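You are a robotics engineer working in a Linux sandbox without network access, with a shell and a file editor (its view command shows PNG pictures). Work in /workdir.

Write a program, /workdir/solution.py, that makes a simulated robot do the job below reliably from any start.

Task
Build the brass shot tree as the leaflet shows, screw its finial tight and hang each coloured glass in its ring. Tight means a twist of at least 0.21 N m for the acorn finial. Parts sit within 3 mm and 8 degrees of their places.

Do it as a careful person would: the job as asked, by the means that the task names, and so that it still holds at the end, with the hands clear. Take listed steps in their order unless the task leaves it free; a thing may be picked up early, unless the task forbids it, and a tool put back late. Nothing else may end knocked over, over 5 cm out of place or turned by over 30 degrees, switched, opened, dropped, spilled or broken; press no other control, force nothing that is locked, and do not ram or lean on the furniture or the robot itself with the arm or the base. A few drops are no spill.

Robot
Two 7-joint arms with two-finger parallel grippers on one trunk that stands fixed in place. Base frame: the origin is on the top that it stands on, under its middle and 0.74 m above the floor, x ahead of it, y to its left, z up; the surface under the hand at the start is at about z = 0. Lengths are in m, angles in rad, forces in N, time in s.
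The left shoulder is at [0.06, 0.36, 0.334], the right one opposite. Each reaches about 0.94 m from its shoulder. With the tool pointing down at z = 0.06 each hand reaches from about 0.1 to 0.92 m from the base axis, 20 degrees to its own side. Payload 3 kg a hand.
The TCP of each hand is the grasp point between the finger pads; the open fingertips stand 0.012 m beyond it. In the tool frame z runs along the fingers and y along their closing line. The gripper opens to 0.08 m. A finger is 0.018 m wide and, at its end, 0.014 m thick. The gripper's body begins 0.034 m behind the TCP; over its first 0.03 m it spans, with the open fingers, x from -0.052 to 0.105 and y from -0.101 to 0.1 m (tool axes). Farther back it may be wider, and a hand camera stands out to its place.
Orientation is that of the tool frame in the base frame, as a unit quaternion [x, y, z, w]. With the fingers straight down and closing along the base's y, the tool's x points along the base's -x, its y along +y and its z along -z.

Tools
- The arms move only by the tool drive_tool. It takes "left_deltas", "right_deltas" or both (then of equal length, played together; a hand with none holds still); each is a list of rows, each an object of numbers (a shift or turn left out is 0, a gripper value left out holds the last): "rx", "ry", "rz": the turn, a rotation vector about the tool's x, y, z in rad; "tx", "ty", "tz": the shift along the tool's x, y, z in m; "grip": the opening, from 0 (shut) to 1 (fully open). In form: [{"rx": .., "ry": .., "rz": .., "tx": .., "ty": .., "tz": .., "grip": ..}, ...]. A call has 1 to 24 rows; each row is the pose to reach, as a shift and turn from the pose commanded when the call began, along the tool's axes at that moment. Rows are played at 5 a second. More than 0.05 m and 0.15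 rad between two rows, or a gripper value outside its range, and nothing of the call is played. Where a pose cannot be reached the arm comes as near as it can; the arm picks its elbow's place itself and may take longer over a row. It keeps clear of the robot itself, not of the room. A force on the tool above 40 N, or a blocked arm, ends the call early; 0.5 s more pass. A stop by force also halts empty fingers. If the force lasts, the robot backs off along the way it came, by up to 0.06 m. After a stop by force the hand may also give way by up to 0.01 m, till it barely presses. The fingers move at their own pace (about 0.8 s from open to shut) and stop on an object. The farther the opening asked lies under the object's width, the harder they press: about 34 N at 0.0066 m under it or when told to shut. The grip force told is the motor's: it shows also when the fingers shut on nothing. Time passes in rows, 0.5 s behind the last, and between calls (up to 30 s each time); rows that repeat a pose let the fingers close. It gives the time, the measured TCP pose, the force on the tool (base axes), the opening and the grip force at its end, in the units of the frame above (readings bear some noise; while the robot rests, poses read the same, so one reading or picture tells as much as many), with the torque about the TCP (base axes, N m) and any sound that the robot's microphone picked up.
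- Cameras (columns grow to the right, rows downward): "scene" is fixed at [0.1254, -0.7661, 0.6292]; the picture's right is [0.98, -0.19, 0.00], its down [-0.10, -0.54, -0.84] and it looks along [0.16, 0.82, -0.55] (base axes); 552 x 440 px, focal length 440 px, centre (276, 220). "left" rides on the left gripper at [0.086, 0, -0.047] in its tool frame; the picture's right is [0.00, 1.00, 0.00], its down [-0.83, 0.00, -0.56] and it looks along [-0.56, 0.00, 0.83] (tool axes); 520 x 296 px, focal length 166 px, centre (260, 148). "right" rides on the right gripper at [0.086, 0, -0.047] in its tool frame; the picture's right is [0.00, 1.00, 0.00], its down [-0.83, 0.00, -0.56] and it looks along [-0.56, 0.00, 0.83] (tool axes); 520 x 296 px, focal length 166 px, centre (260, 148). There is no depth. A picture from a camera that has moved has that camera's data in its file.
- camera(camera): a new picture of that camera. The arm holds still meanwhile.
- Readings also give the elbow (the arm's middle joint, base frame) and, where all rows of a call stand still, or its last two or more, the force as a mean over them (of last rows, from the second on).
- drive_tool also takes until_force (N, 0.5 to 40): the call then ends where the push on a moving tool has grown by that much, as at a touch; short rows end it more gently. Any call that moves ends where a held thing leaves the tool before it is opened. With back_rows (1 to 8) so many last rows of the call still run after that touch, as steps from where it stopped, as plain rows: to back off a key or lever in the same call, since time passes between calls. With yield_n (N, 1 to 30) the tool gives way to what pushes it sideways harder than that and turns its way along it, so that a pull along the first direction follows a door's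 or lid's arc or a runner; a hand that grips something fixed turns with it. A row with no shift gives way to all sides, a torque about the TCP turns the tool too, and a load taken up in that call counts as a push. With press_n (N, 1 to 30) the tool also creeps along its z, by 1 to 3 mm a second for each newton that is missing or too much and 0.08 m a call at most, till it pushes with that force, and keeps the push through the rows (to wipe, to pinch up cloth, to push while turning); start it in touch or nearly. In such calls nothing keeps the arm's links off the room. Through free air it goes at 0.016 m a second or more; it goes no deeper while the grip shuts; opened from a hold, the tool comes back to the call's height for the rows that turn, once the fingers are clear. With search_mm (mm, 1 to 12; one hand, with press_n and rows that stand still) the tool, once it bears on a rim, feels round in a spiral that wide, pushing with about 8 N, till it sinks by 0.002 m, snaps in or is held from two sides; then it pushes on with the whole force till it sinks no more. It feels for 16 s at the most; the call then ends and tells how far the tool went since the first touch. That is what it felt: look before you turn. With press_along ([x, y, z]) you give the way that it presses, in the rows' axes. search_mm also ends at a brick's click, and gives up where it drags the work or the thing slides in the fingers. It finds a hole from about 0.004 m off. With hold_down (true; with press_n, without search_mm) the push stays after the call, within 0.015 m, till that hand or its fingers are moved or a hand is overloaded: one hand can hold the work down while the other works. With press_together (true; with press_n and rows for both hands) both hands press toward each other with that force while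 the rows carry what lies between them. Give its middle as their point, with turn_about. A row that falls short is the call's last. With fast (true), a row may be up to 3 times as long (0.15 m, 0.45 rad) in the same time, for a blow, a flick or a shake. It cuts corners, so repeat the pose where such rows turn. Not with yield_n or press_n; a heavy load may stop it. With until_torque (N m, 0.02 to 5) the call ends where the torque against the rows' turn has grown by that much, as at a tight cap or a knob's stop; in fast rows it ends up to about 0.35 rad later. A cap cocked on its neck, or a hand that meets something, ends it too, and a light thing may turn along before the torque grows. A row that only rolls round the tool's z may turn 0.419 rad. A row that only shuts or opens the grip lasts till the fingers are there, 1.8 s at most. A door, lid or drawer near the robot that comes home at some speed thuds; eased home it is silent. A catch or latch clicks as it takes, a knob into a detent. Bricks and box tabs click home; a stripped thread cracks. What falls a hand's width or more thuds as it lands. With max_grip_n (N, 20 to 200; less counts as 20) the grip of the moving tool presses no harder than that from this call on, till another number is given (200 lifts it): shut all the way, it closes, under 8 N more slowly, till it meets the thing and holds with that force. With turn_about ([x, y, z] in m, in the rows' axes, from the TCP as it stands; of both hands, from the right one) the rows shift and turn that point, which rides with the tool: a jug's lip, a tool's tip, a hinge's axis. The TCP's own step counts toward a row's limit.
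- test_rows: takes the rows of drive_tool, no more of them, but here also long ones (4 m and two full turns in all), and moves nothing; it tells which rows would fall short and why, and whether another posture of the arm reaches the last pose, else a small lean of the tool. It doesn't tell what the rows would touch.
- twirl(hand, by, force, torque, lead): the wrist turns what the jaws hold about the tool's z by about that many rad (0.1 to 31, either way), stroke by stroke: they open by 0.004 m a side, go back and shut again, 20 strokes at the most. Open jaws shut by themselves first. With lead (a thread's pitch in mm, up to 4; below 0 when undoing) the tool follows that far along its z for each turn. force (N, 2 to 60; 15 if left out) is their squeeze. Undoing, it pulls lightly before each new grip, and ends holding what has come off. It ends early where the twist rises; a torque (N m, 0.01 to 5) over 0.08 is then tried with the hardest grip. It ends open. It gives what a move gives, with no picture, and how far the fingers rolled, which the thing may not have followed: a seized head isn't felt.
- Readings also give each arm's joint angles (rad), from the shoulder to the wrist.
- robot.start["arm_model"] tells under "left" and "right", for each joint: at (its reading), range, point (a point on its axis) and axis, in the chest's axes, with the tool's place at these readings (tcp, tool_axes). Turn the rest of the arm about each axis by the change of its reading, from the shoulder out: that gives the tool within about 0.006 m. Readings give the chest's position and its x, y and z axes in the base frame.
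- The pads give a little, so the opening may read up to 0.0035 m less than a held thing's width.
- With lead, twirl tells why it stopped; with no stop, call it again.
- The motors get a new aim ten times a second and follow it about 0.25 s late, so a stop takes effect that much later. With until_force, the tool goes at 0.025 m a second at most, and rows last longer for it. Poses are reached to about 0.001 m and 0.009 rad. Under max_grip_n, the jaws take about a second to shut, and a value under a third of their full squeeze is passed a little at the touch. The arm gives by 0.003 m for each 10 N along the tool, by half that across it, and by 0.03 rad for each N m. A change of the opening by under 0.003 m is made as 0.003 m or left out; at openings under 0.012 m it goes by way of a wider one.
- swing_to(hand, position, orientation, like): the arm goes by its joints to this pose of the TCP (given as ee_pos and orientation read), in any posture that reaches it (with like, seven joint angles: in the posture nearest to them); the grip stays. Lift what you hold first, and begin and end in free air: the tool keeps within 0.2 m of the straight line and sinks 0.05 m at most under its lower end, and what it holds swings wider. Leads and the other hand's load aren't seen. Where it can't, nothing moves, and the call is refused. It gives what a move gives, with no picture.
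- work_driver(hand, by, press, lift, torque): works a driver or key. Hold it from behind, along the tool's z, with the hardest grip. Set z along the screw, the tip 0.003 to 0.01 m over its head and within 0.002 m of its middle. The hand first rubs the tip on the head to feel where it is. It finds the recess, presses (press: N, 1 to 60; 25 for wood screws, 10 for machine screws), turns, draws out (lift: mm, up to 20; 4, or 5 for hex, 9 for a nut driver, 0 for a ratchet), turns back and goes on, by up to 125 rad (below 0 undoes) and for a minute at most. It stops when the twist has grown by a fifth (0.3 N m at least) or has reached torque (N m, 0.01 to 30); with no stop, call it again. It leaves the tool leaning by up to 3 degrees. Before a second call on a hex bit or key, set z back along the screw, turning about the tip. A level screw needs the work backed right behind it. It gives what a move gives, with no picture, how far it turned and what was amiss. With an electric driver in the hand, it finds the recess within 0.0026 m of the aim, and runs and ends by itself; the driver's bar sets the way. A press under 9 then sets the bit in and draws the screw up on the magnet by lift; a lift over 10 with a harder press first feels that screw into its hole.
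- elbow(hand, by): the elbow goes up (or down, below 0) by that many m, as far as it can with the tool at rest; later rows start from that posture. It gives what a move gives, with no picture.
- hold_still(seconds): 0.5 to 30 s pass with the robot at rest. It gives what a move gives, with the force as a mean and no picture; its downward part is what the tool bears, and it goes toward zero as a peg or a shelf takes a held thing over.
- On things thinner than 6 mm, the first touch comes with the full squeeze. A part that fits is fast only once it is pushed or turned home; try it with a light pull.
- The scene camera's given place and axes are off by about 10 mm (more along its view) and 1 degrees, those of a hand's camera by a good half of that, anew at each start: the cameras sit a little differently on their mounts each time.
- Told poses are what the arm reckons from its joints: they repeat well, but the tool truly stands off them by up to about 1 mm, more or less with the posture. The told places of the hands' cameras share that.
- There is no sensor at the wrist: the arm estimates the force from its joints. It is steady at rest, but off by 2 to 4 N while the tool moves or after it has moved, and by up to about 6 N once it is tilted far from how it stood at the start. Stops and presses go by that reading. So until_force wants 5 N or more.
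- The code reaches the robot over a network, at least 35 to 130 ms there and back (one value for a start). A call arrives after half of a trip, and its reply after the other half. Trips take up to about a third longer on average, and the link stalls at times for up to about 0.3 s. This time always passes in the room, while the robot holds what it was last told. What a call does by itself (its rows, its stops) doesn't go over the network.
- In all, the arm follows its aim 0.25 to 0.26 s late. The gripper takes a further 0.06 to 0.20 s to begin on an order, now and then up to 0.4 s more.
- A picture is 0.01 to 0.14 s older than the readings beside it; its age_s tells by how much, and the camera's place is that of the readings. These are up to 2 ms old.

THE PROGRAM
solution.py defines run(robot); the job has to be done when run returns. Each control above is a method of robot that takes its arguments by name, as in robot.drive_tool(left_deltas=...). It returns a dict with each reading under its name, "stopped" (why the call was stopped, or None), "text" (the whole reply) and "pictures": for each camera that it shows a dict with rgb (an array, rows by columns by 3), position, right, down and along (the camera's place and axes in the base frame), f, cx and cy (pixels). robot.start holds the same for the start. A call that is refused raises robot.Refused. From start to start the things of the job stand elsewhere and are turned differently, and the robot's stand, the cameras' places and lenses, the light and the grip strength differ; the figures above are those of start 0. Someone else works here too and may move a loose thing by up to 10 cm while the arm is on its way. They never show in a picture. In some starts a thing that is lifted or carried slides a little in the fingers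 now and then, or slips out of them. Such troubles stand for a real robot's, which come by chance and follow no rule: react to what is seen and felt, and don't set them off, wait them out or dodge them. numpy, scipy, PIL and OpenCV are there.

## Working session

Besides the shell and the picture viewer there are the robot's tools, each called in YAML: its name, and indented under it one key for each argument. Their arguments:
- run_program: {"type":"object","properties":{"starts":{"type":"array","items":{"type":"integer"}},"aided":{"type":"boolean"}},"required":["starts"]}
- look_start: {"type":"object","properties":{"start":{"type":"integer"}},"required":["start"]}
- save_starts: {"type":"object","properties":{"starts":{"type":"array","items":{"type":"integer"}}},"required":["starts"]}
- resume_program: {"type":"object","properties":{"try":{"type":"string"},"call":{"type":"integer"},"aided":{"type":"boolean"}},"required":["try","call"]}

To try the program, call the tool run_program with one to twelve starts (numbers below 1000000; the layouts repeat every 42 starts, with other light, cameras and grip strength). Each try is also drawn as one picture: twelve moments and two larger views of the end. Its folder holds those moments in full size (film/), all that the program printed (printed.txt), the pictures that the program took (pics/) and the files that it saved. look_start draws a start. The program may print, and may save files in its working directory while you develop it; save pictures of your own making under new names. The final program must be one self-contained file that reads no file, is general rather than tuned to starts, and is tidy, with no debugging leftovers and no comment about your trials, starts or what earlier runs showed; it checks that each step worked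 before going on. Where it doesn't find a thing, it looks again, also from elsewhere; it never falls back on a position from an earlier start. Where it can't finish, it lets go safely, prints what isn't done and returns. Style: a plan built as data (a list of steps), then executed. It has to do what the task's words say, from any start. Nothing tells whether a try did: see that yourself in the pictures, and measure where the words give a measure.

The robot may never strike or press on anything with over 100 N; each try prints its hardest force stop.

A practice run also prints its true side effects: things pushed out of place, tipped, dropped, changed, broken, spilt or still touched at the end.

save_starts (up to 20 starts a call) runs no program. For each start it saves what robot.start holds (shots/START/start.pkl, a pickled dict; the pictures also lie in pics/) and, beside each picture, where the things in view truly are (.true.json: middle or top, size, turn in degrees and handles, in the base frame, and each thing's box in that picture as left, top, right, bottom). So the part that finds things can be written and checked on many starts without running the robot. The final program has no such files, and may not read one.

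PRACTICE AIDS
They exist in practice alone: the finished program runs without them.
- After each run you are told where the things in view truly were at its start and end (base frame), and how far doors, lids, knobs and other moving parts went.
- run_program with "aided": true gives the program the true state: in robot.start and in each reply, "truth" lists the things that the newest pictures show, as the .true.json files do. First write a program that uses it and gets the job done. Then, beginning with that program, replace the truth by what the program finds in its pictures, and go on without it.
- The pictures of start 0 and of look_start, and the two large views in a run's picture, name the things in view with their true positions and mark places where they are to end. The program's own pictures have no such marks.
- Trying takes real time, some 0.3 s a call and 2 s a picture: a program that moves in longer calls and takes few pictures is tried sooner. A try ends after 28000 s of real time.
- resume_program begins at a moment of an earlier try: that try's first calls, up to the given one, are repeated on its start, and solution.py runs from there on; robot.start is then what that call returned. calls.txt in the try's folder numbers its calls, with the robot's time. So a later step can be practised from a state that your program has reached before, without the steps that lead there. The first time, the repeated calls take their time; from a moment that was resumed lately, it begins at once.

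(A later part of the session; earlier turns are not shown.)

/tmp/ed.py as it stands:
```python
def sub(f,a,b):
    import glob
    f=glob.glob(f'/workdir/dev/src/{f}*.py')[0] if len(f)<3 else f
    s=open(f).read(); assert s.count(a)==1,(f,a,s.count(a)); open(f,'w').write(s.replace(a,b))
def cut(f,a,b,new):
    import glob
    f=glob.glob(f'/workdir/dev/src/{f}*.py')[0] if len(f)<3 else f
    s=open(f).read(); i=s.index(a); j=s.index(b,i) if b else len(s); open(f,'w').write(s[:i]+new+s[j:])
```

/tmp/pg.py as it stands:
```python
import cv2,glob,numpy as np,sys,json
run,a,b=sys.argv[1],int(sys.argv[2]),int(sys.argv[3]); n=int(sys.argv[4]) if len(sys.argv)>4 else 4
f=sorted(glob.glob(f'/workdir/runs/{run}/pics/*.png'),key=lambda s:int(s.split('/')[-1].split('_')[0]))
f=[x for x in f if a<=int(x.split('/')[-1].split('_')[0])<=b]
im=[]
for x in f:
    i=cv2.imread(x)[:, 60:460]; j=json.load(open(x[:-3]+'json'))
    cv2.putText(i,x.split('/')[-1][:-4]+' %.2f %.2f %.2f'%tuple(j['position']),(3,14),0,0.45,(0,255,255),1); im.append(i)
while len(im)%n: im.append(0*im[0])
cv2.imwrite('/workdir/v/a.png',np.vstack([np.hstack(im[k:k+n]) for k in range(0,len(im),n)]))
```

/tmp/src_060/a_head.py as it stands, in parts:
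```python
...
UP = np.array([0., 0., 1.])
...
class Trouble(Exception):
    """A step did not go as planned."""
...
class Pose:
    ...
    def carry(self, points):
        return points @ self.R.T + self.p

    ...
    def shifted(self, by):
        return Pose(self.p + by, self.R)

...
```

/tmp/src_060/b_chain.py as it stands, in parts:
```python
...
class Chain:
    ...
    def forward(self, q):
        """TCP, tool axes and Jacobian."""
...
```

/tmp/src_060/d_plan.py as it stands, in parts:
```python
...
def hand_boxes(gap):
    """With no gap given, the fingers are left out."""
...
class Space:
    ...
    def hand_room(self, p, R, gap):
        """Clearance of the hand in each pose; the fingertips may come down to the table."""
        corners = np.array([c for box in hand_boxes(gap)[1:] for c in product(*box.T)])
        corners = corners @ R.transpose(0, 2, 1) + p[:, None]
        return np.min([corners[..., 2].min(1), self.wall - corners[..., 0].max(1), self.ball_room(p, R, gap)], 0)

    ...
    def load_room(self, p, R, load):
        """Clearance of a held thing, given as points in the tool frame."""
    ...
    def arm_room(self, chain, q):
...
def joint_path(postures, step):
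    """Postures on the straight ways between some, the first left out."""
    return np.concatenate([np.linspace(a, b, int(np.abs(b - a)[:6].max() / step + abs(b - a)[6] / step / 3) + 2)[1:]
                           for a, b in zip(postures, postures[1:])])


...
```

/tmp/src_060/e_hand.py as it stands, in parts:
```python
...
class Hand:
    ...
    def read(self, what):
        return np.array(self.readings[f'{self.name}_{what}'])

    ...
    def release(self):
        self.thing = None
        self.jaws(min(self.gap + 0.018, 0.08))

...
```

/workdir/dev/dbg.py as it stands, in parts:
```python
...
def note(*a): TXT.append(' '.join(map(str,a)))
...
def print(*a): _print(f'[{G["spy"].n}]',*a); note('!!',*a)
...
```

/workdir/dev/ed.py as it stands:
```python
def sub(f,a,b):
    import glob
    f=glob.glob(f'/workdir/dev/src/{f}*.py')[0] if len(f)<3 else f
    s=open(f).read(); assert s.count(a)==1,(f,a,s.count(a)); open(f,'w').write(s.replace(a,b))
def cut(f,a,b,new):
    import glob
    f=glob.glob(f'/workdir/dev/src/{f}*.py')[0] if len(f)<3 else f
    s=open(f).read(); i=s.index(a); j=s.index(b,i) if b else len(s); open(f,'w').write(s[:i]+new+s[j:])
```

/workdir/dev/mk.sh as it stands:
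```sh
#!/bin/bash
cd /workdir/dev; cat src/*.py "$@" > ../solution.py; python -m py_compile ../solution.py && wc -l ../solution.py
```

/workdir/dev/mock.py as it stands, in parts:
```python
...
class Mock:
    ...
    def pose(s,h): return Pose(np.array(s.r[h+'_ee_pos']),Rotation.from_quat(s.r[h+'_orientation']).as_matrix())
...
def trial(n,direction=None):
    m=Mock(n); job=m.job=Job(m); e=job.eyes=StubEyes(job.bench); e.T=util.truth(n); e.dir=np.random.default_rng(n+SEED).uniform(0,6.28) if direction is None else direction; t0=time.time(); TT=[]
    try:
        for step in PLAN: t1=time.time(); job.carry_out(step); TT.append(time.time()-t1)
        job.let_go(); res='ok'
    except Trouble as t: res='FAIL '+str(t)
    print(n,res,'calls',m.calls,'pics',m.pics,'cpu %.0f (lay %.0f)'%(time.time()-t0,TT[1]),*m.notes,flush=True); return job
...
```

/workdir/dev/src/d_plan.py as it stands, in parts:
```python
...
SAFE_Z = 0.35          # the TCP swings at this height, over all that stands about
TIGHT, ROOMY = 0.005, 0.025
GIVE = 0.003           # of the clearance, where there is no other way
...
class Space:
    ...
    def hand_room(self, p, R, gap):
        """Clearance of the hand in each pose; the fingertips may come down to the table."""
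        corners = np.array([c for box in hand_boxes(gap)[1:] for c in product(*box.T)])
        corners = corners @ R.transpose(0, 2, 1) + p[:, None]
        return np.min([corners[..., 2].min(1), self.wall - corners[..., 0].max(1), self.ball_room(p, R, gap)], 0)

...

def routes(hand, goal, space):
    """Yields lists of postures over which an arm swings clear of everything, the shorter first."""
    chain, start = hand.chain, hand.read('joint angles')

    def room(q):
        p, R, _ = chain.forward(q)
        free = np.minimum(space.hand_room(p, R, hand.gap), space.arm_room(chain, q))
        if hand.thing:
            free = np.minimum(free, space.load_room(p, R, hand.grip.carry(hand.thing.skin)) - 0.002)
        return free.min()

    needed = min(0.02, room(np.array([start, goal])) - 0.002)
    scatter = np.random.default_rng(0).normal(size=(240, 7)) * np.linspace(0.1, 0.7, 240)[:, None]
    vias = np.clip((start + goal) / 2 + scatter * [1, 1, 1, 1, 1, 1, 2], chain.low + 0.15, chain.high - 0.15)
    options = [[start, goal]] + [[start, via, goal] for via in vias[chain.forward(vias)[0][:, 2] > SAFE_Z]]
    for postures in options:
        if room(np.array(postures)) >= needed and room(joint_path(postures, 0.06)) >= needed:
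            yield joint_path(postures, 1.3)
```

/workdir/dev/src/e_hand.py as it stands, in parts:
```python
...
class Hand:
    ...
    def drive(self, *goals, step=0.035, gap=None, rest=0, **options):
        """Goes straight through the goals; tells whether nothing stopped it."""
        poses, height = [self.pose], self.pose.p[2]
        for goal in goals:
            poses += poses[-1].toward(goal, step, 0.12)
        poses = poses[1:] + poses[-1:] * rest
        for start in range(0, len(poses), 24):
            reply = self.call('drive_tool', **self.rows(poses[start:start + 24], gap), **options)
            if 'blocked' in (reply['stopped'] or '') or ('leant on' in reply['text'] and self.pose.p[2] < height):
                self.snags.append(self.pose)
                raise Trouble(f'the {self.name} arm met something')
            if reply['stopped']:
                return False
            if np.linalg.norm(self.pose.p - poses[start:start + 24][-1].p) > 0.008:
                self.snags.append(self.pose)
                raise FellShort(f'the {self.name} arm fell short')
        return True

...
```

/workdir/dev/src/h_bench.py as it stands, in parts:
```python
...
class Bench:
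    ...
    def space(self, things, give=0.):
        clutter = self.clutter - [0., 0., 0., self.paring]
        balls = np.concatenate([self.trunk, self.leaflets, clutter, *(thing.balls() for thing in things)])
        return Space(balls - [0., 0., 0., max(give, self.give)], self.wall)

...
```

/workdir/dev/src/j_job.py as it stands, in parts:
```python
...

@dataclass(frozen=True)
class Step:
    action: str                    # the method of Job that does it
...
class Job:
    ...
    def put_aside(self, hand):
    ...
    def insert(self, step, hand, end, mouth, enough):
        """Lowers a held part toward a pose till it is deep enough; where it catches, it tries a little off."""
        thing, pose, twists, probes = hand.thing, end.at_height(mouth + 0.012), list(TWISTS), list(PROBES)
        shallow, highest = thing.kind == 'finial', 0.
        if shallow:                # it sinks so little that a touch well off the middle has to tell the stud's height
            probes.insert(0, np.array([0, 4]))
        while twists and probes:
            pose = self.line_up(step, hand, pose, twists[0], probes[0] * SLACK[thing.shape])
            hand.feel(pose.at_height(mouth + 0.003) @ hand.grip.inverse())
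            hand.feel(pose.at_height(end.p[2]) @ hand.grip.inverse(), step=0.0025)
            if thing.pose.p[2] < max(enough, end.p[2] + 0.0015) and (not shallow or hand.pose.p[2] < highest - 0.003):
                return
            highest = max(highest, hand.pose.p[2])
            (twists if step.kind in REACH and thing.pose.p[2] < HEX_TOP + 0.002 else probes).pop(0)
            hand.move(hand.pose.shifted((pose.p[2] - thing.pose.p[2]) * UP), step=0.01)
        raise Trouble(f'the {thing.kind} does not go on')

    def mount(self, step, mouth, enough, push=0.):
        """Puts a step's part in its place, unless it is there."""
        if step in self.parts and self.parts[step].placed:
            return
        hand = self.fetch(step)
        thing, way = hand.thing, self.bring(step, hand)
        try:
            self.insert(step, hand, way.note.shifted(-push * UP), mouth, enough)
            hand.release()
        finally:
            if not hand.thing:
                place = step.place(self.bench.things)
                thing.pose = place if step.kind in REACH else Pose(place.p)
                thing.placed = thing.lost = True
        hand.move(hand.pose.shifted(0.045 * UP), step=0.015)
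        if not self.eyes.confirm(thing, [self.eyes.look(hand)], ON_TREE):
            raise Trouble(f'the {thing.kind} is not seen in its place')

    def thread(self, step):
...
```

View /workdir/v/a.png

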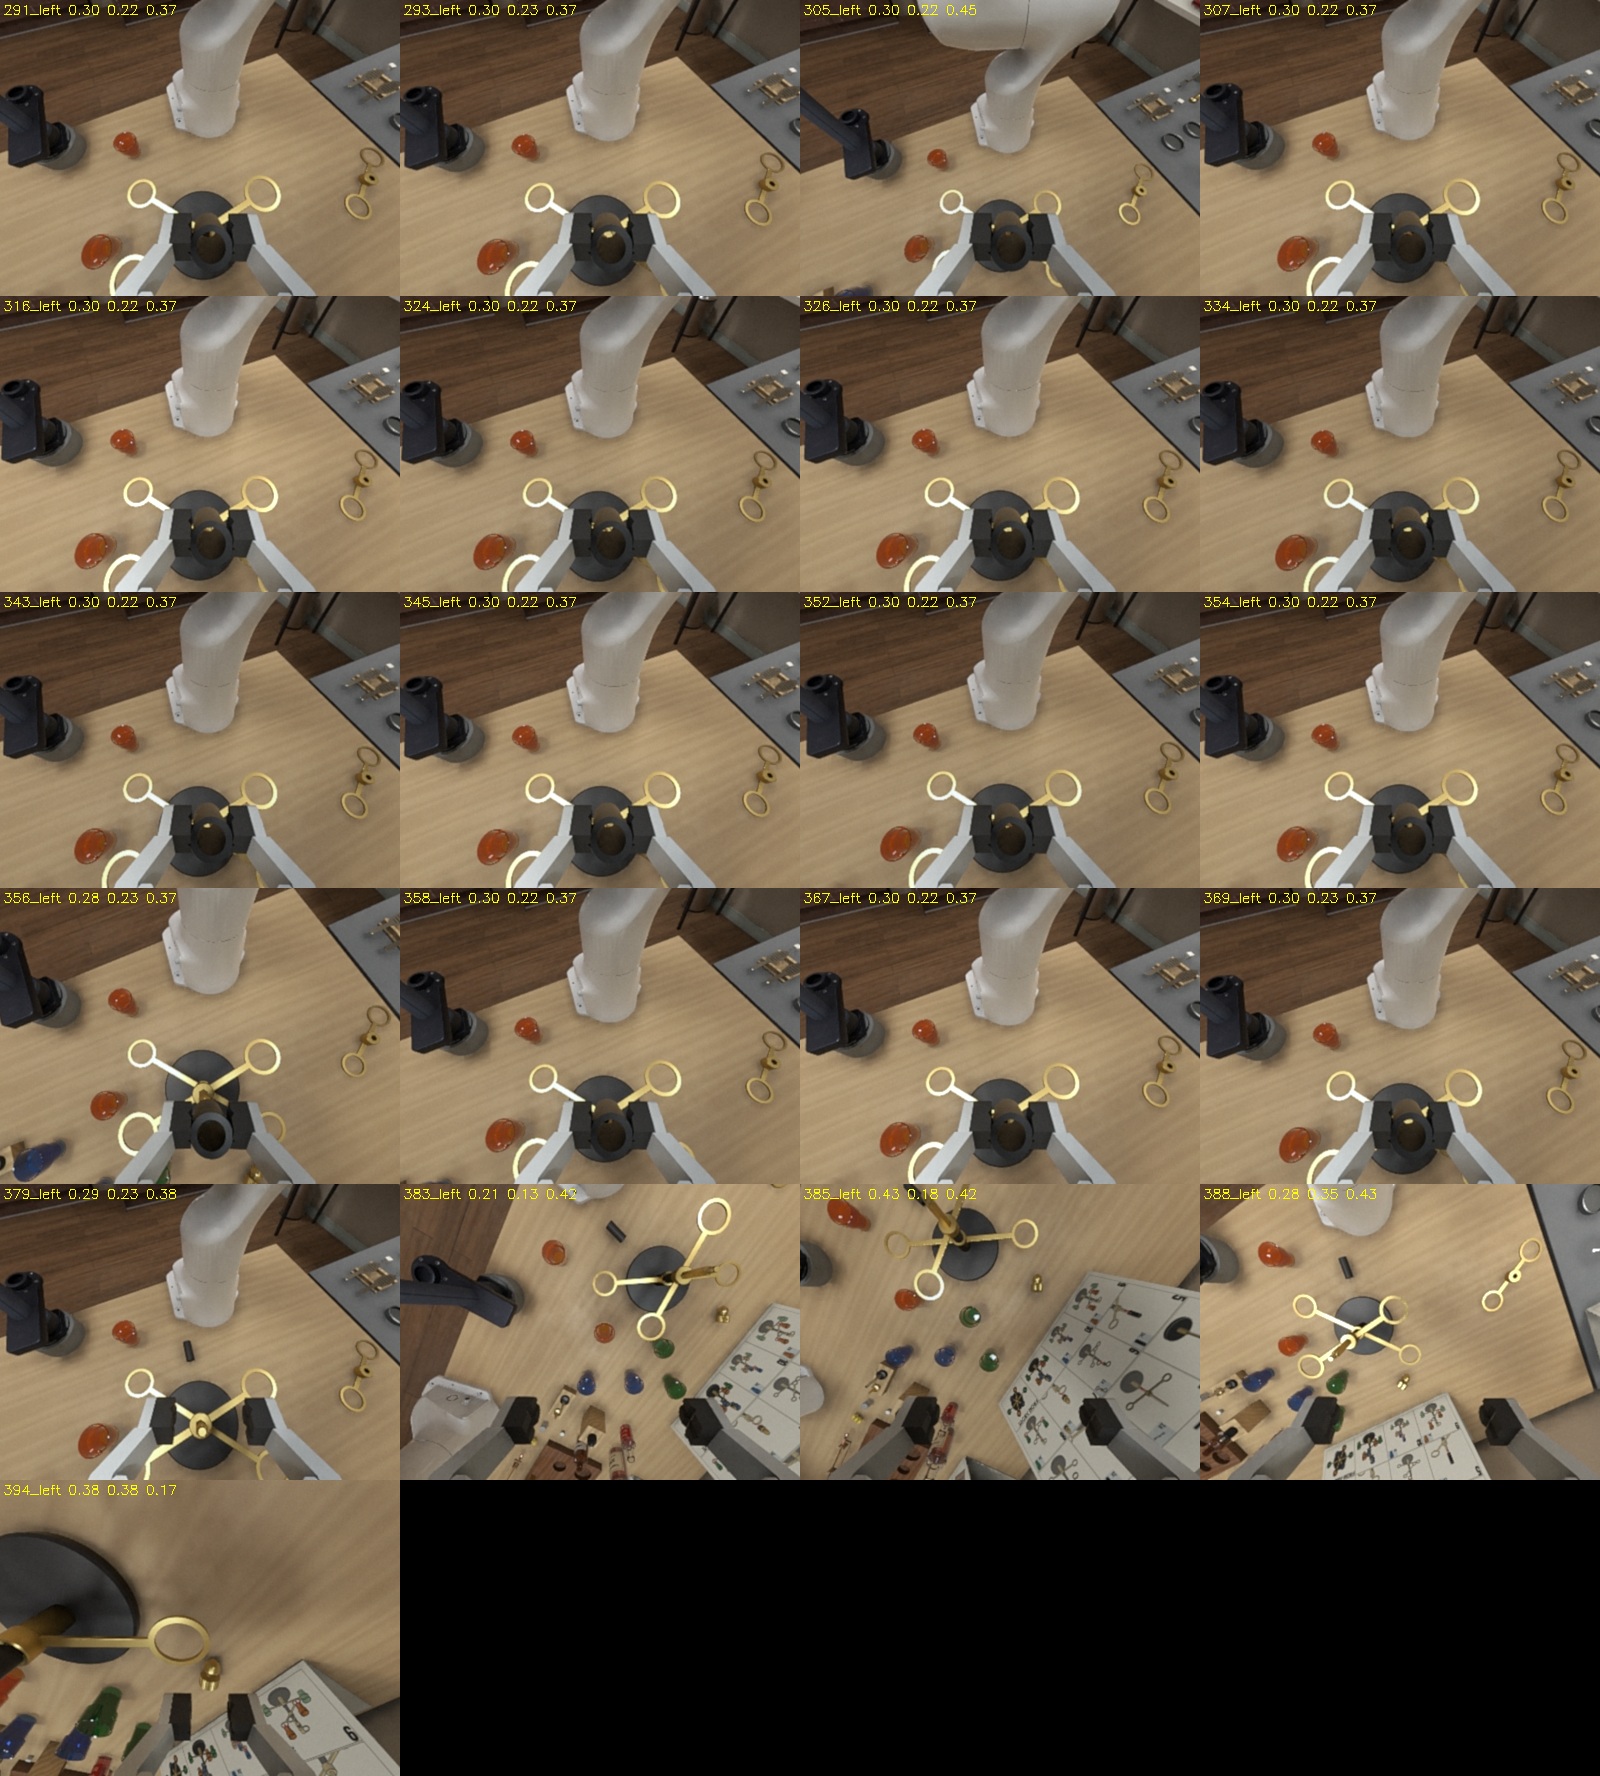

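```bash
cd /workdir/runs/062_start123; python /tmp/pg.py 062_start123 400 552 5; sed -n 380,500p calls.txt | awk '{printf "%s:%s:%s ",$1,$2,substr($4,1,2)}'; ls film
```

```text
380:524.2:ca 381:527.8:dr 382:527.9:ca 383:528.8:dr 384:529.5:dr 385:530.7:dr 386:531.6:dr 387:532.6:dr 388:535.0:dr 389:536.8:sw 390:538.3:sw 391:538.4:te 392:538.4:ca 393:539.8:dr 394:539.9:ca 395:541.1:dr 396:543.6:sw 397:546.0:sw 398:549.2:sw 399:549.3:ca 400:551.7:sw 401:551.7:ca 402:554.0:sw 403:554.1:ca 404:556.9:sw 405:557.0:ca 406:562.0:sw 407:564.0:sw 408:566.3:sw 409:569.2:sw 410:569.3:te 411:569.4:ca 412:571.5:dr 413:571.6:ca 414:572.9:dr 415:575.6:sw 416:578.7:sw 417:582.1:sw 418:582.2:ca 419:584.1:sw 420:584.2:ca 421:586.7:sw 422:586.7:ca 423:589.3:sw 424:589.4:ca 425:596.2:sw 426:599.0:sw 427:601.0:sw 428:603.0:sw 429:604.3:sw 430:606.8:sw 431:606.9:te 432:607.0:ca 433:609.6:dr 434:612.8:dr 435:613.9:dr 436:615.1:dr 437:615.2:ca 438:617.4:dr 439:623.7:sw 440:626.1:sw 441:628.5:sw 442:631.1:sw 443:633.8:sw 444:633.8:te 445:635.8:dr 446:641.1:dr 447:646.5:dr 448:650.8:dr 449:650.9:ca 450:654.3:dr 451:654.4:ca 452:655.2:dr 453:656.4:dr 454:657.3:dr 455:658.3:dr 456:660.4:dr 457:663.2:sw 458:665.6:sw 459:665.7:te 460:665.8:ca 461:667.1:dr 462:667.1:ca 463:668.1:dr 464:668.9:dr 465:670.1:dr 466:675.4:dr 467:676.4:dr 468:677.5:dr 469:677.6:ca 470:679.0:dr 471:683.6:sw 472:685.8:sw 473:685.9:te 474:686.8:dr 475:689.0:dr 476:689.0:ca 477:692.5:dr 478:692.6:ca 479:693.5:dr 480:694.2:dr 481:695.9:dr 482:696.8:dr 483:697.9:dr 484:700.2:dr 485:702.5:sw 486:702.5:te 487:702.6:ca 488:704.4:dr 489:704.4:ca 490:705.7:dr 491:706.5:dr 492:707.6:dr 493:710.8:dr 494:711.9:dr 495:713.3:dr 496:713.4:ca 497:714.8:dr 498:740.7:sw 499:740.8:te 500:741.7:dr 00_0s.png
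01_37s.png
02_104s.png
03_168s.png
04_236s.png
05_326s.png
06_448s.png
07_624s.png
08_825s.png
09_1087s.png
10_1274s.png
11_1415s.png
```

View /workdir/v/a.png

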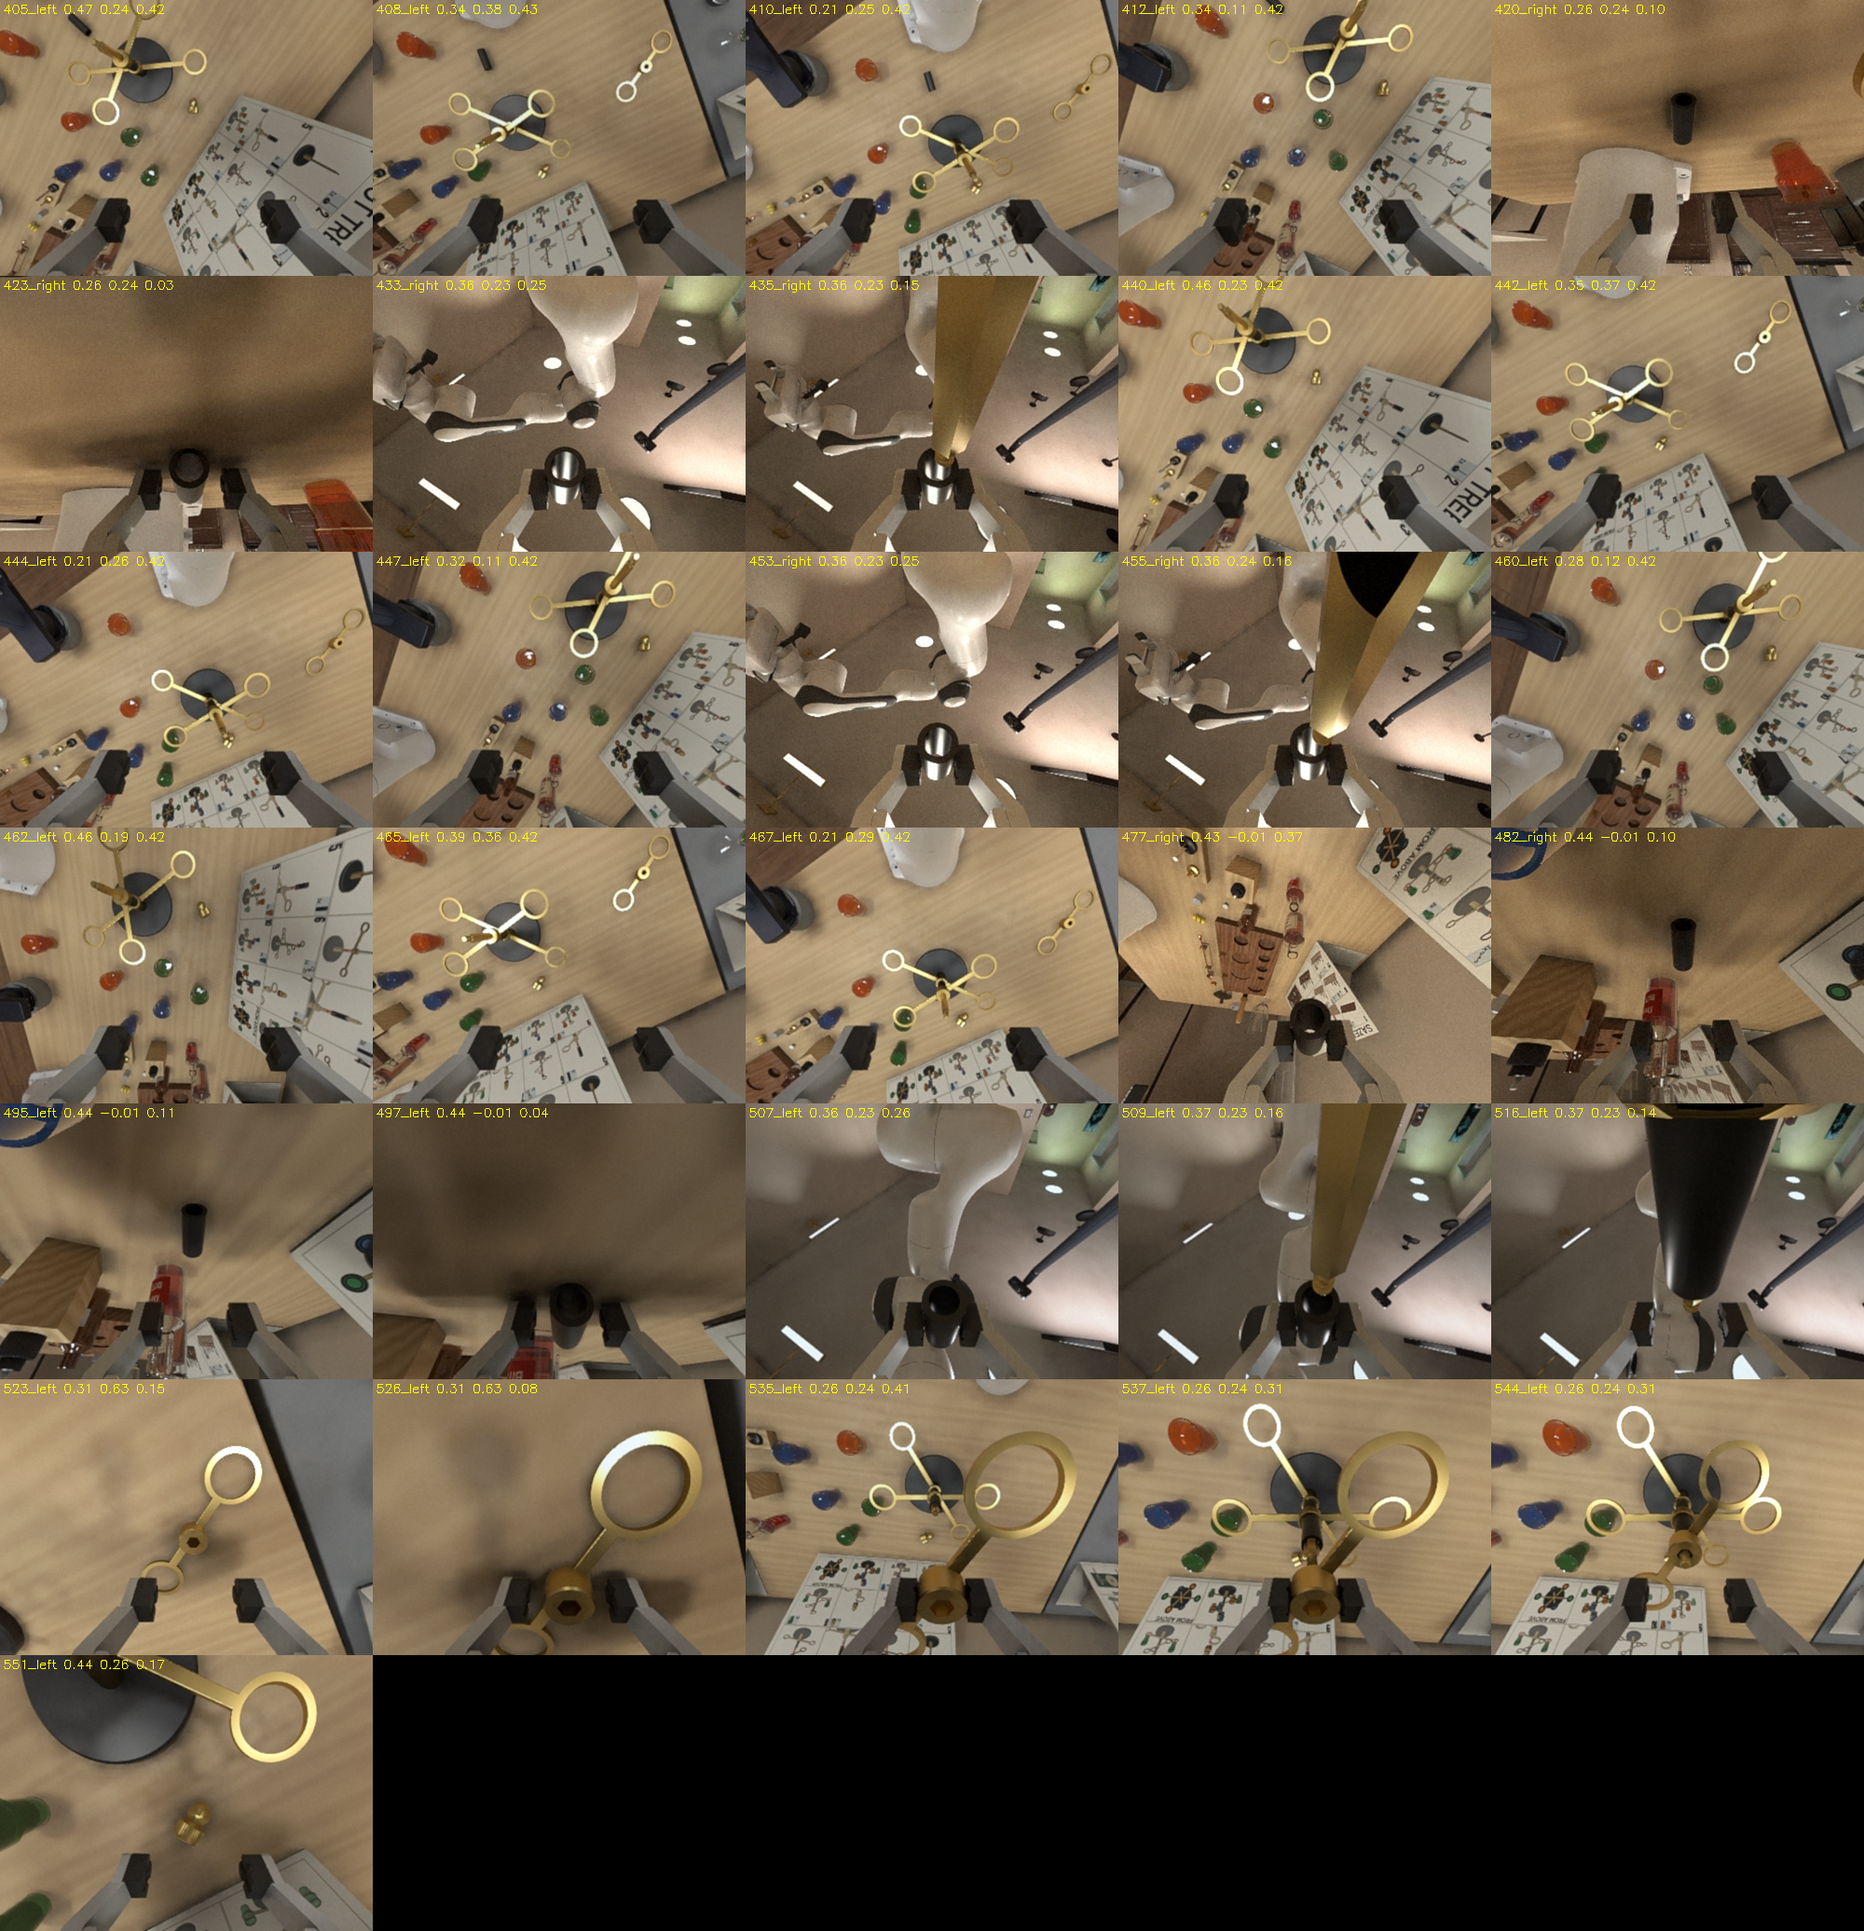

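```bash
cd /workdir; cp solution.py /workdir/dev/final_062.py; cat > solution.py <<'EOF'
def run(robot):
    s=robot.start
    print(s.get('text','')[:1500])
    for c in ('scene','left'):
        robot.camera(camera=c)
EOF
```

```text
(no output)
```

resume_program:
  try: "062_start123"
  call: 361

```text
start 123: the program ran to its end; ended at 489 s after 2 calls; force stops 1, the hardest at 92 N; side effects: tr foot is still touched; picture: runs/063_start123/film.png
truly, at the start (base frame, m): tree stand middle [0.303, 0.22, 0.108], turned -86.0 degrees; long tree arm middle [0.4, 0.348, 0.009], turned 3.0 degrees; spacer sleeve middle [0.16, 0.497, 0.023], turned -168.0 degrees; green shooter glass middle [0.48, 0.021, 0.029], turned -158.0 degrees; green shooter glass middle [0.39, 0.094, 0.029], turned 174.0 degrees; medium tree arm middle [0.362, 0.437, 0.009], turned -7.0 degrees; spacer sleeve middle [0.168, 0.082, 0.023], turned 172.0 degrees; orange shooter glass middle [0.079, 0.148, 0.029], turned -180.0 degrees; orange shooter glass middle [0.253, 0.056, 0.029], turned -39.0 degrees; short tree arm middle [0.373, 0.588, 0.009], turned 118.0 degrees; blue shooter glass middle [0.137, 0.236, 0.029], turned 151.0 degrees; blue shooter glass middle [0.284, -0.082, 0.029], turned 137.0 degrees; acorn finial middle [0.484, 0.236, 0.012], turned 171.0 degrees; shot tree leaflet middle [0.671, 0.109, 0.133], turned -90.0 degrees; red dasher bottle middle [0.465, -0.175, 0.05], turned -90.0 degrees; mist pump middle [0.36, -0.185, 0.057], turned -90.0 degrees
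truly, at the end (base frame, m): tree stand middle [0.335, 0.241, 0.108], turned -84.0 degrees; long tree arm middle [0.335, 0.241, 0.067], turned 36.0 degrees; spacer sleeve middle [0.165, 0.258, 0.01], turned 78.0 degrees; green shooter glass middle [0.48, 0.021, 0.029], turned -158.0 degrees; green shooter glass middle [0.39, 0.094, 0.029], turned 174.0 degrees; medium tree arm middle [0.335, 0.241, 0.131], turned -85.0 degrees; spacer sleeve middle [0.335, 0.241, 0.099], turned -152.0 degrees; orange shooter glass middle [0.079, 0.148, 0.029], turned -180.0 degrees; orange shooter glass middle [0.253, 0.056, 0.029], turned -39.0 degrees; short tree arm middle [0.373, 0.588, 0.009], turned 118.0 degrees; blue shooter glass middle [0.383, -0.021, 0.029], turned -152.0 degrees; blue shooter glass middle [0.284, -0.082, 0.029], turned 137.0 degrees; acorn finial middle [0.484, 0.236, 0.012], turned 171.0 degrees; shot tree leaflet middle [0.671, 0.109, 0.133], turned -90.0 degrees; copper stirring spoon middle [0.237, -0.527, 0.021], turned -90.0 degrees
clock: 488.6
left_ee_pos: [0.3696, 0.3122, 0.1737]
left_orientation: [0.42, 0.847, -0.009, -0.325]
left_contact_force: [0.2, 2.0, -0.9]
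left_torque: [-0.06, -0.09, 0.27]
left_finger_gap: 0.0198
left_finger_force: 0.1
left_joint angles: [-1.44, 0.251, 1.656, 2.524, -0.335, 1.34, -0.417]
left_elbow: [0.1512, 0.42, 0.6421]
right_ee_pos: [0.2609, -0.74, 0.4042]
right_orientation: [0.342, 0.94, 0.0, 0.0]
right_contact_force: [-0.2, 0.1, -1.3]
right_torque: [0.04, 0.08, -0.01]
right_finger_gap: 0.0699
right_finger_force: 0.1
right_joint angles: [-0.686, -0.433, -0.346, 2.302, -0.15, 1.253, -0.257]
right_elbow: [-0.0058, -0.342, 0.6542]
chest position: [-0.0001, 0.0, 0.3339]
chest axes: [[1.0, 0.0, 0.0], [0.0, 1.0, 0.0], [0.0, 0.0, 1.0]]
stops so far: 1, the hardest at 92 N
stopped (left hand): the force on the tool passed its limit at 92 N (the readings are from after the stop); the commanded pose is now the measured one
```

resume_program:
  try: "062_start123"
  call: 360

```text
start 123: the program ran to its end; ended at 486 s after 2 calls; force stops 0; side effects: none; picture: runs/064_start123/film.png
truly, at the start (base frame, m): tree stand middle [0.303, 0.22, 0.108], turned -86.0 degrees; long tree arm middle [0.4, 0.348, 0.009], turned 3.0 degrees; spacer sleeve middle [0.16, 0.497, 0.023], turned -168.0 degrees; green shooter glass middle [0.48, 0.021, 0.029], turned -158.0 degrees; green shooter glass middle [0.39, 0.094, 0.029], turned 174.0 degrees; medium tree arm middle [0.362, 0.437, 0.009], turned -7.0 degrees; spacer sleeve middle [0.168, 0.082, 0.023], turned 172.0 degrees; orange shooter glass middle [0.079, 0.148, 0.029], turned -180.0 degrees; orange shooter glass middle [0.253, 0.056, 0.029], turned -39.0 degrees; short tree arm middle [0.373, 0.588, 0.009], turned 118.0 degrees; blue shooter glass middle [0.137, 0.236, 0.029], turned 151.0 degrees; blue shooter glass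 middle [0.284, -0.082, 0.029], turned 137.0 degrees; acorn finial middle [0.484, 0.236, 0.012], turned 171.0 degrees; shot tree leaflet middle [0.671, 0.109, 0.133], turned -90.0 degrees; red dasher bottle middle [0.465, -0.175, 0.05], turned -90.0 degrees; mist pump middle [0.36, -0.185, 0.057], turned -90.0 degrees
truly, at the end (base frame, m): tree stand middle [0.335, 0.241, 0.108], turned -84.0 degrees; long tree arm middle [0.335, 0.241, 0.067], turned 36.0 degrees; spacer sleeve middle [0.165, 0.258, 0.01], turned 78.0 degrees; green shooter glass middle [0.48, 0.021, 0.029], turned -158.0 degrees; green shooter glass middle [0.39, 0.094, 0.029], turned 174.0 degrees; medium tree arm middle [0.335, 0.241, 0.131], turned -85.0 degrees; spacer sleeve middle [0.335, 0.241, 0.099], turned -152.0 degrees; orange shooter glass middle [0.079, 0.148, 0.029], turned -180.0 degrees; orange shooter glass middle [0.253, 0.056, 0.029], turned -39.0 degrees; short tree arm middle [0.373, 0.588, 0.009], turned 118.0 degrees; blue shooter glass middle [0.383, -0.021, 0.029], turned -152.0 degrees; blue shooter glass middle [0.284, -0.082, 0.029], turned 137.0 degrees; acorn finial middle [0.484, 0.236, 0.012], turned 171.0 degrees; shot tree leaflet middle [0.671, 0.109, 0.133], turned -90.0 degrees; copper stirring spoon middle [0.237, -0.527, 0.021], turned -90.0 degrees
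clock: 486.1
left_ee_pos: [0.4571, 0.3299, 0.351]
left_orientation: [0.459, 0.889, -0.002, 0.001]
left_contact_force: [-1.5, 1.0, 0.0]
left_torque: [-0.05, -0.1, 0.09]
left_finger_gap: 0.0198
left_finger_force: 0.1
left_joint angles: [-2.18, 0.681, 2.368, 2.475, -0.478, 1.23, -0.469]
left_elbow: [0.0202, 0.518, 0.6171]
right_ee_pos: [0.261, -0.7399, 0.4041]
right_orientation: [0.341, 0.94, 0.0, 0.0]
right_contact_force: [-0.5, -0.4, -1.3]
right_torque: [0.09, 0.06, 0.08]
right_finger_gap: 0.0699
right_finger_force: 0.1
right_joint angles: [-0.686, -0.433, -0.346, 2.302, -0.15, 1.253, -0.257]
right_elbow: [-0.0058, -0.342, 0.6532]
left joints allow a turn about the tool's z of: [3.665, -2.793]
chest position: [-0.0001, 0.0, 0.3339]
chest axes: [[1.0, 0.0001, 0.0], [-0.0001, 1.0, 0.0], [0.0, 0.0, 1.0]]
```

```bash
cd /workdir; cp dev/final_062.py solution.py; ls runs | tail -3
```

```text
062_start211
063_start123
064_start123
```

```bash
cd /workdir/dev; cat > e72.py <<'EOF'
from ed import *
sub('d','''@dataclass
class Space:''','''def hand_corners(p, R, gap):
    """The corners of the hand in each pose, the fingertips left out."""
    corners = np.array([corner for box in hand_boxes(gap)[1:] for corner in product(*box.T)])
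    return corners @ R.transpose(0, 2, 1) + p[:, None]


@dataclass
class Space:''')
sub('d','''        corners = np.array([c for box in hand_boxes(gap)[1:] for c in product(*box.T)])
        corners = corners @ R.transpose(0, 2, 1) + p[:, None]
''','''        corners = hand_corners(p, R, gap)
''')
sub('d','''TIGHT, ROOMY =''','''LOW_Z = 0.27           # and the hand dips no lower on its way, as a thing may stand elsewhere than is thought
TIGHT, ROOMY =''')
cut('d','def routes(hand, goal, space):','    scatter =','''def routes(hand, goal, space):
    """Yields lists of postures over which an arm swings clear of everything, the shorter first."""
    chain, start = hand.chain, hand.read('joint angles')

    def margins(q):
        """The least clearance and the least height of the hand over some postures."""
        p, R, _ = chain.forward(q)
        room = min(space.hand_room(p, R, hand.gap).min(), space.arm_room(chain, q).min())
        height = hand_corners(p, R, hand.gap)[..., 2].min()
        if hand.thing:
            load = hand.grip.carry(hand.thing.skin)
            room = min(room, space.load_room(p, R, load).min() - 0.002)
            height = min(height, (R[:, 2] @ load.T + p[:, 2:]).min() + 0.04)
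        return np.array([room, height])

    needed = np.minimum([0.02, LOW_Z], margins(np.array([start, goal])) - [0.002, 0.02])
''')
sub('d','''        if room(np.array(postures)) >= needed and room(joint_path(postures, 0.06)) >= needed:''',
'''        if (margins(np.array(postures)) >= needed).all() and (margins(joint_path(postures, 0.06)) >= needed).all():''')
sub('j','''        """Lowers a held part toward a pose till it is deep enough; where it catches, it tries a little off."""''',
'''        """Lowers a held part toward a pose, trying a little off where it catches; tells whether it got deep enough."""''')
sub('j','''hand.pose.p[2] < highest - 0.003):
                return
''','''hand.pose.p[2] < highest - 0.003):
                return True
''')
sub('j','''        raise Trouble(f'the {thing.kind} does not go on')

''','''        return False

''')
sub('j','''            self.insert(step, hand, way.note.shifted(-push * UP), mouth, enough)
            hand.release()
''','''            if self.insert(step, hand, way.note.shifted(-push * UP), mouth, enough):
                hand.release()
''')
sub('j','''                thing.placed = thing.lost = True
''','''                thing.placed = thing.lost = True
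        if hand.thing:             # it is to be taken afresh
            self.put_aside(hand)
            raise Trouble(f'the {thing.kind} does not go on')
''')
EOF
python e72.py; ./mk.sh; awk 'length>120' ../solution.py
cat > /tmp/m4.py <<'EOF'
import sys; A=sys.argv[1:]; sys.argv=['x']
src=open('/workdir/dev/mock.py').read().split("if __name__")[0]; exec(src)
R0=routes; S=[]
def routes(hand,goal,space):
    global LOW_Z
    ch,st=hand.chain,hand.read('joint angles')
    LOW_Z=-1; r0=next(R0(hand,goal,space),None); LOW_Z=0.27; r1=next(R0(hand,goal,space),None)
    if r0 is not None:
        p,R,_=ch.forward(joint_path([st,*r0],0.06)); S.append((hand_corners(p,R,0.08)[...,2].min(),len(r0),-1 if r1 is None else len(r1)))
    return R0(hand,goal,space)
for n in eval(A[0]):
    S.clear(); trial(n); s=np.array(S); print('   swings',len(s),'low',np.round(np.sort(s[:,0])[:4],2),'calls',s[:,1].sum(),s[:,2].clip(0).sum(),'none',(s[:,2]<0).sum(),flush=True)
EOF
(OMP_NUM_THREADS=1 timeout 500 python /tmp/m4.py "[39,1,6,20]" > /tmp/o1 2>&1 & OMP_NUM_THREADS=1 timeout 500 python /tmp/m4.py "[3,9,29,33]" > /tmp/o2 2>&1; wait); cat /tmp/o1 /tmp/o2
cd /workdir/runs; for f in 0[45]*/log.txt; do awk -v f=$f '/^STEP/{s=$0} /GRASP (sleeve|finial)/{g=$0} /does not go on/{print f,g}' $f; done | cut -c1-150; grep -h "GRASP sleeve" 0[45]*/log.txt | awk '{for(i=1;i<NF;i++) if($i=="tilt") print int(($(i+1)+1000.5)/12+0.2)*12-996}' | sort -n | uniq -c
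```

```text
2281 ../solution.py
39 ok calls 279 pics 90 cpu 82 (lay 21) R:blu+24 L:lon-12 R:sle L:med-24 L:sle-48 L:sho-12 L:fin-11 L:gre+12 R:gre R:ora+12 R:ora+12 R:blu+12 R:blu
   swings 59 low [0.24 0.24 0.33 0.34] calls 79.0 79.0 none 0
1 ok calls 314 pics 94 cpu 86 (lay 16) (no orange glass) L:lon-12 L:sle R:med L:sle R:sho+12 R:ora L:fin-18 L:ora-12 L:gre-48 L:gre+36 R:ora L:ora-12 L:blu R:blu-36
   swings 65 low [0.24 0.24 0.25 0.27] calls 100.0 101.0 none 0
6 ok calls 301 pics 94 cpu 95 (lay 20) L:blu-24 L:lon-24 R:sle-36 L:med-12 R:sle L:sho-36 L:gre-24 L:fin+6 L:gre-12 R:gre L:ora+36 L:ora-23 R:blu L:blu
   swings 65 low [0.27 0.28 0.32 0.32] calls 90.0 90.0 none 0
20 ok calls 299 pics 92 cpu 120 (lay 25) (no short arm) R:ora L:lon-12 R:sle L:med-11 R:sle-11 R:sho L:fin-11 L:fin-6 L:gre+24 R:gre L:ora-48 R:ora R:blu+24 R:blu
   swings 62 low [0.22 0.24 0.34 0.34] calls 88.0 88.0 none 0
thread the long arm: the right arm fell short
3 ok calls 316 pics 93 cpu 112 (lay 24) R:sle-48 R:fin+18 unreached unreached unreached unreached unreached unreached unreached unreached unreached unreached unreached unreached unreached unreached unreached unreached unreached unreached unreached L:lon R:sle R:med L:sle+12 R:sho L:fin-18 L:gre-12 R:gre L:ora-12 L:ora L:blu-12 R:blu
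   swings 65 low [0.24 0.25 0.31 0.33] calls 101.0 101.0 none 0
9 ok calls 298 pics 94 cpu 108 (lay 23) R:ora-12 L:lon-12 L:sle L:med L:sle-12 R:sho L:ora-12 L:fin+18 L:gre+24 R:gre-24 R:ora R:ora R:blu-24 L:blu
   swings 61 low [0.25 0.3  0.3  0.32] calls 87.0 87.0 none 0
29 ok calls 291 pics 90 cpu 79 (lay 19) R:fin-12 L:lon R:sle L:med-12 R:sle L:sho-12 R:fin-18 R:gre-12 R:gre-12 R:ora+12 L:ora R:blu L:blu+12
   swings 63 low [0.25 0.25 0.34 0.35] calls 90.0 90.0 none 0
33 ok calls 260 pics 86 cpu 75 (lay 22) (no blue glass) (no green glass) R:lon-12 R:sle-24 R:med R:sle L:sho-12 L:fin-18 R:gre R:gre-48 L:ora+36 R:ora L:blu L:blu
   swings 55 low [0.22 0.25 0.32 0.32] calls 72.0 72.0 none 0
      4 -48
      3 -36
      3 -24
     20 -12
     50 0
     10 12
      9 24
      4 36
```

```bash
cd /workdir/runs; cat > /tmp/s1.py <<'EOF'
import pickle,glob,numpy as np,collections
D=collections.defaultdict(list)
for f in sorted(glob.glob('0[45]*/log.pkl')):
    try: L=pickle.load(open(f,'rb'))['log']
    except Exception: continue
    c=collections.defaultdict(list)
    for l in L:
        if l['held'] is not None and l['step'] and l['step'].startswith(('thread','set_on')) and l['things'][l['held']][0] in l['step'] and any(u[0]=='sight' for u in l['uses']):
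            R=l['grip'][1]; c[(l['things'][l['held']][0],l['held'])].append(np.degrees(np.arctan2(-R[0,2],-R[2,2])))
    for (k,_),t in c.items():
        if k in('finial','sleeve'): D[k,int(round(t[0]/12))*12].append(len(t))
for k in sorted(D): print(k,sorted(D[k]) if len(D[k])<25 else collections.Counter(D[k]))
EOF
python /tmp/s1.py; python /tmp/pg.py 062_start123 560 700 6
```

```text
('finial', -108) [5]
('finial', -96) [5, 5, 5, 5]
('finial', -84) [5, 5, 5, 5, 5, 5, 5]
('finial', 0) [5, 5]
('finial', 60) [5, 7]
('finial', 84) [5, 5, 5, 5, 5, 7, 7, 8, 8, 8, 8, 8, 11]
('finial', 96) [5, 5, 7, 7, 10]
('sleeve', -108) [2]
('sleeve', -96) [2, 2]
('sleeve', -84) [2, 2, 3]
('sleeve', -36) [2]
('sleeve', -24) [2, 2]
('sleeve', -12) [2, 2, 2, 2, 2, 2, 2, 2, 2, 2, 2, 2]
('sleeve', 0) Counter({2: 39})
('sleeve', 12) [2, 2, 2, 2]
('sleeve', 24) [2, 2, 2, 2, 2, 2]
('sleeve', 36) [2, 2, 2]
('sleeve', 84) [2, 2]
('sleeve', 96) [2, 2]
('sleeve', 108) [4]
```

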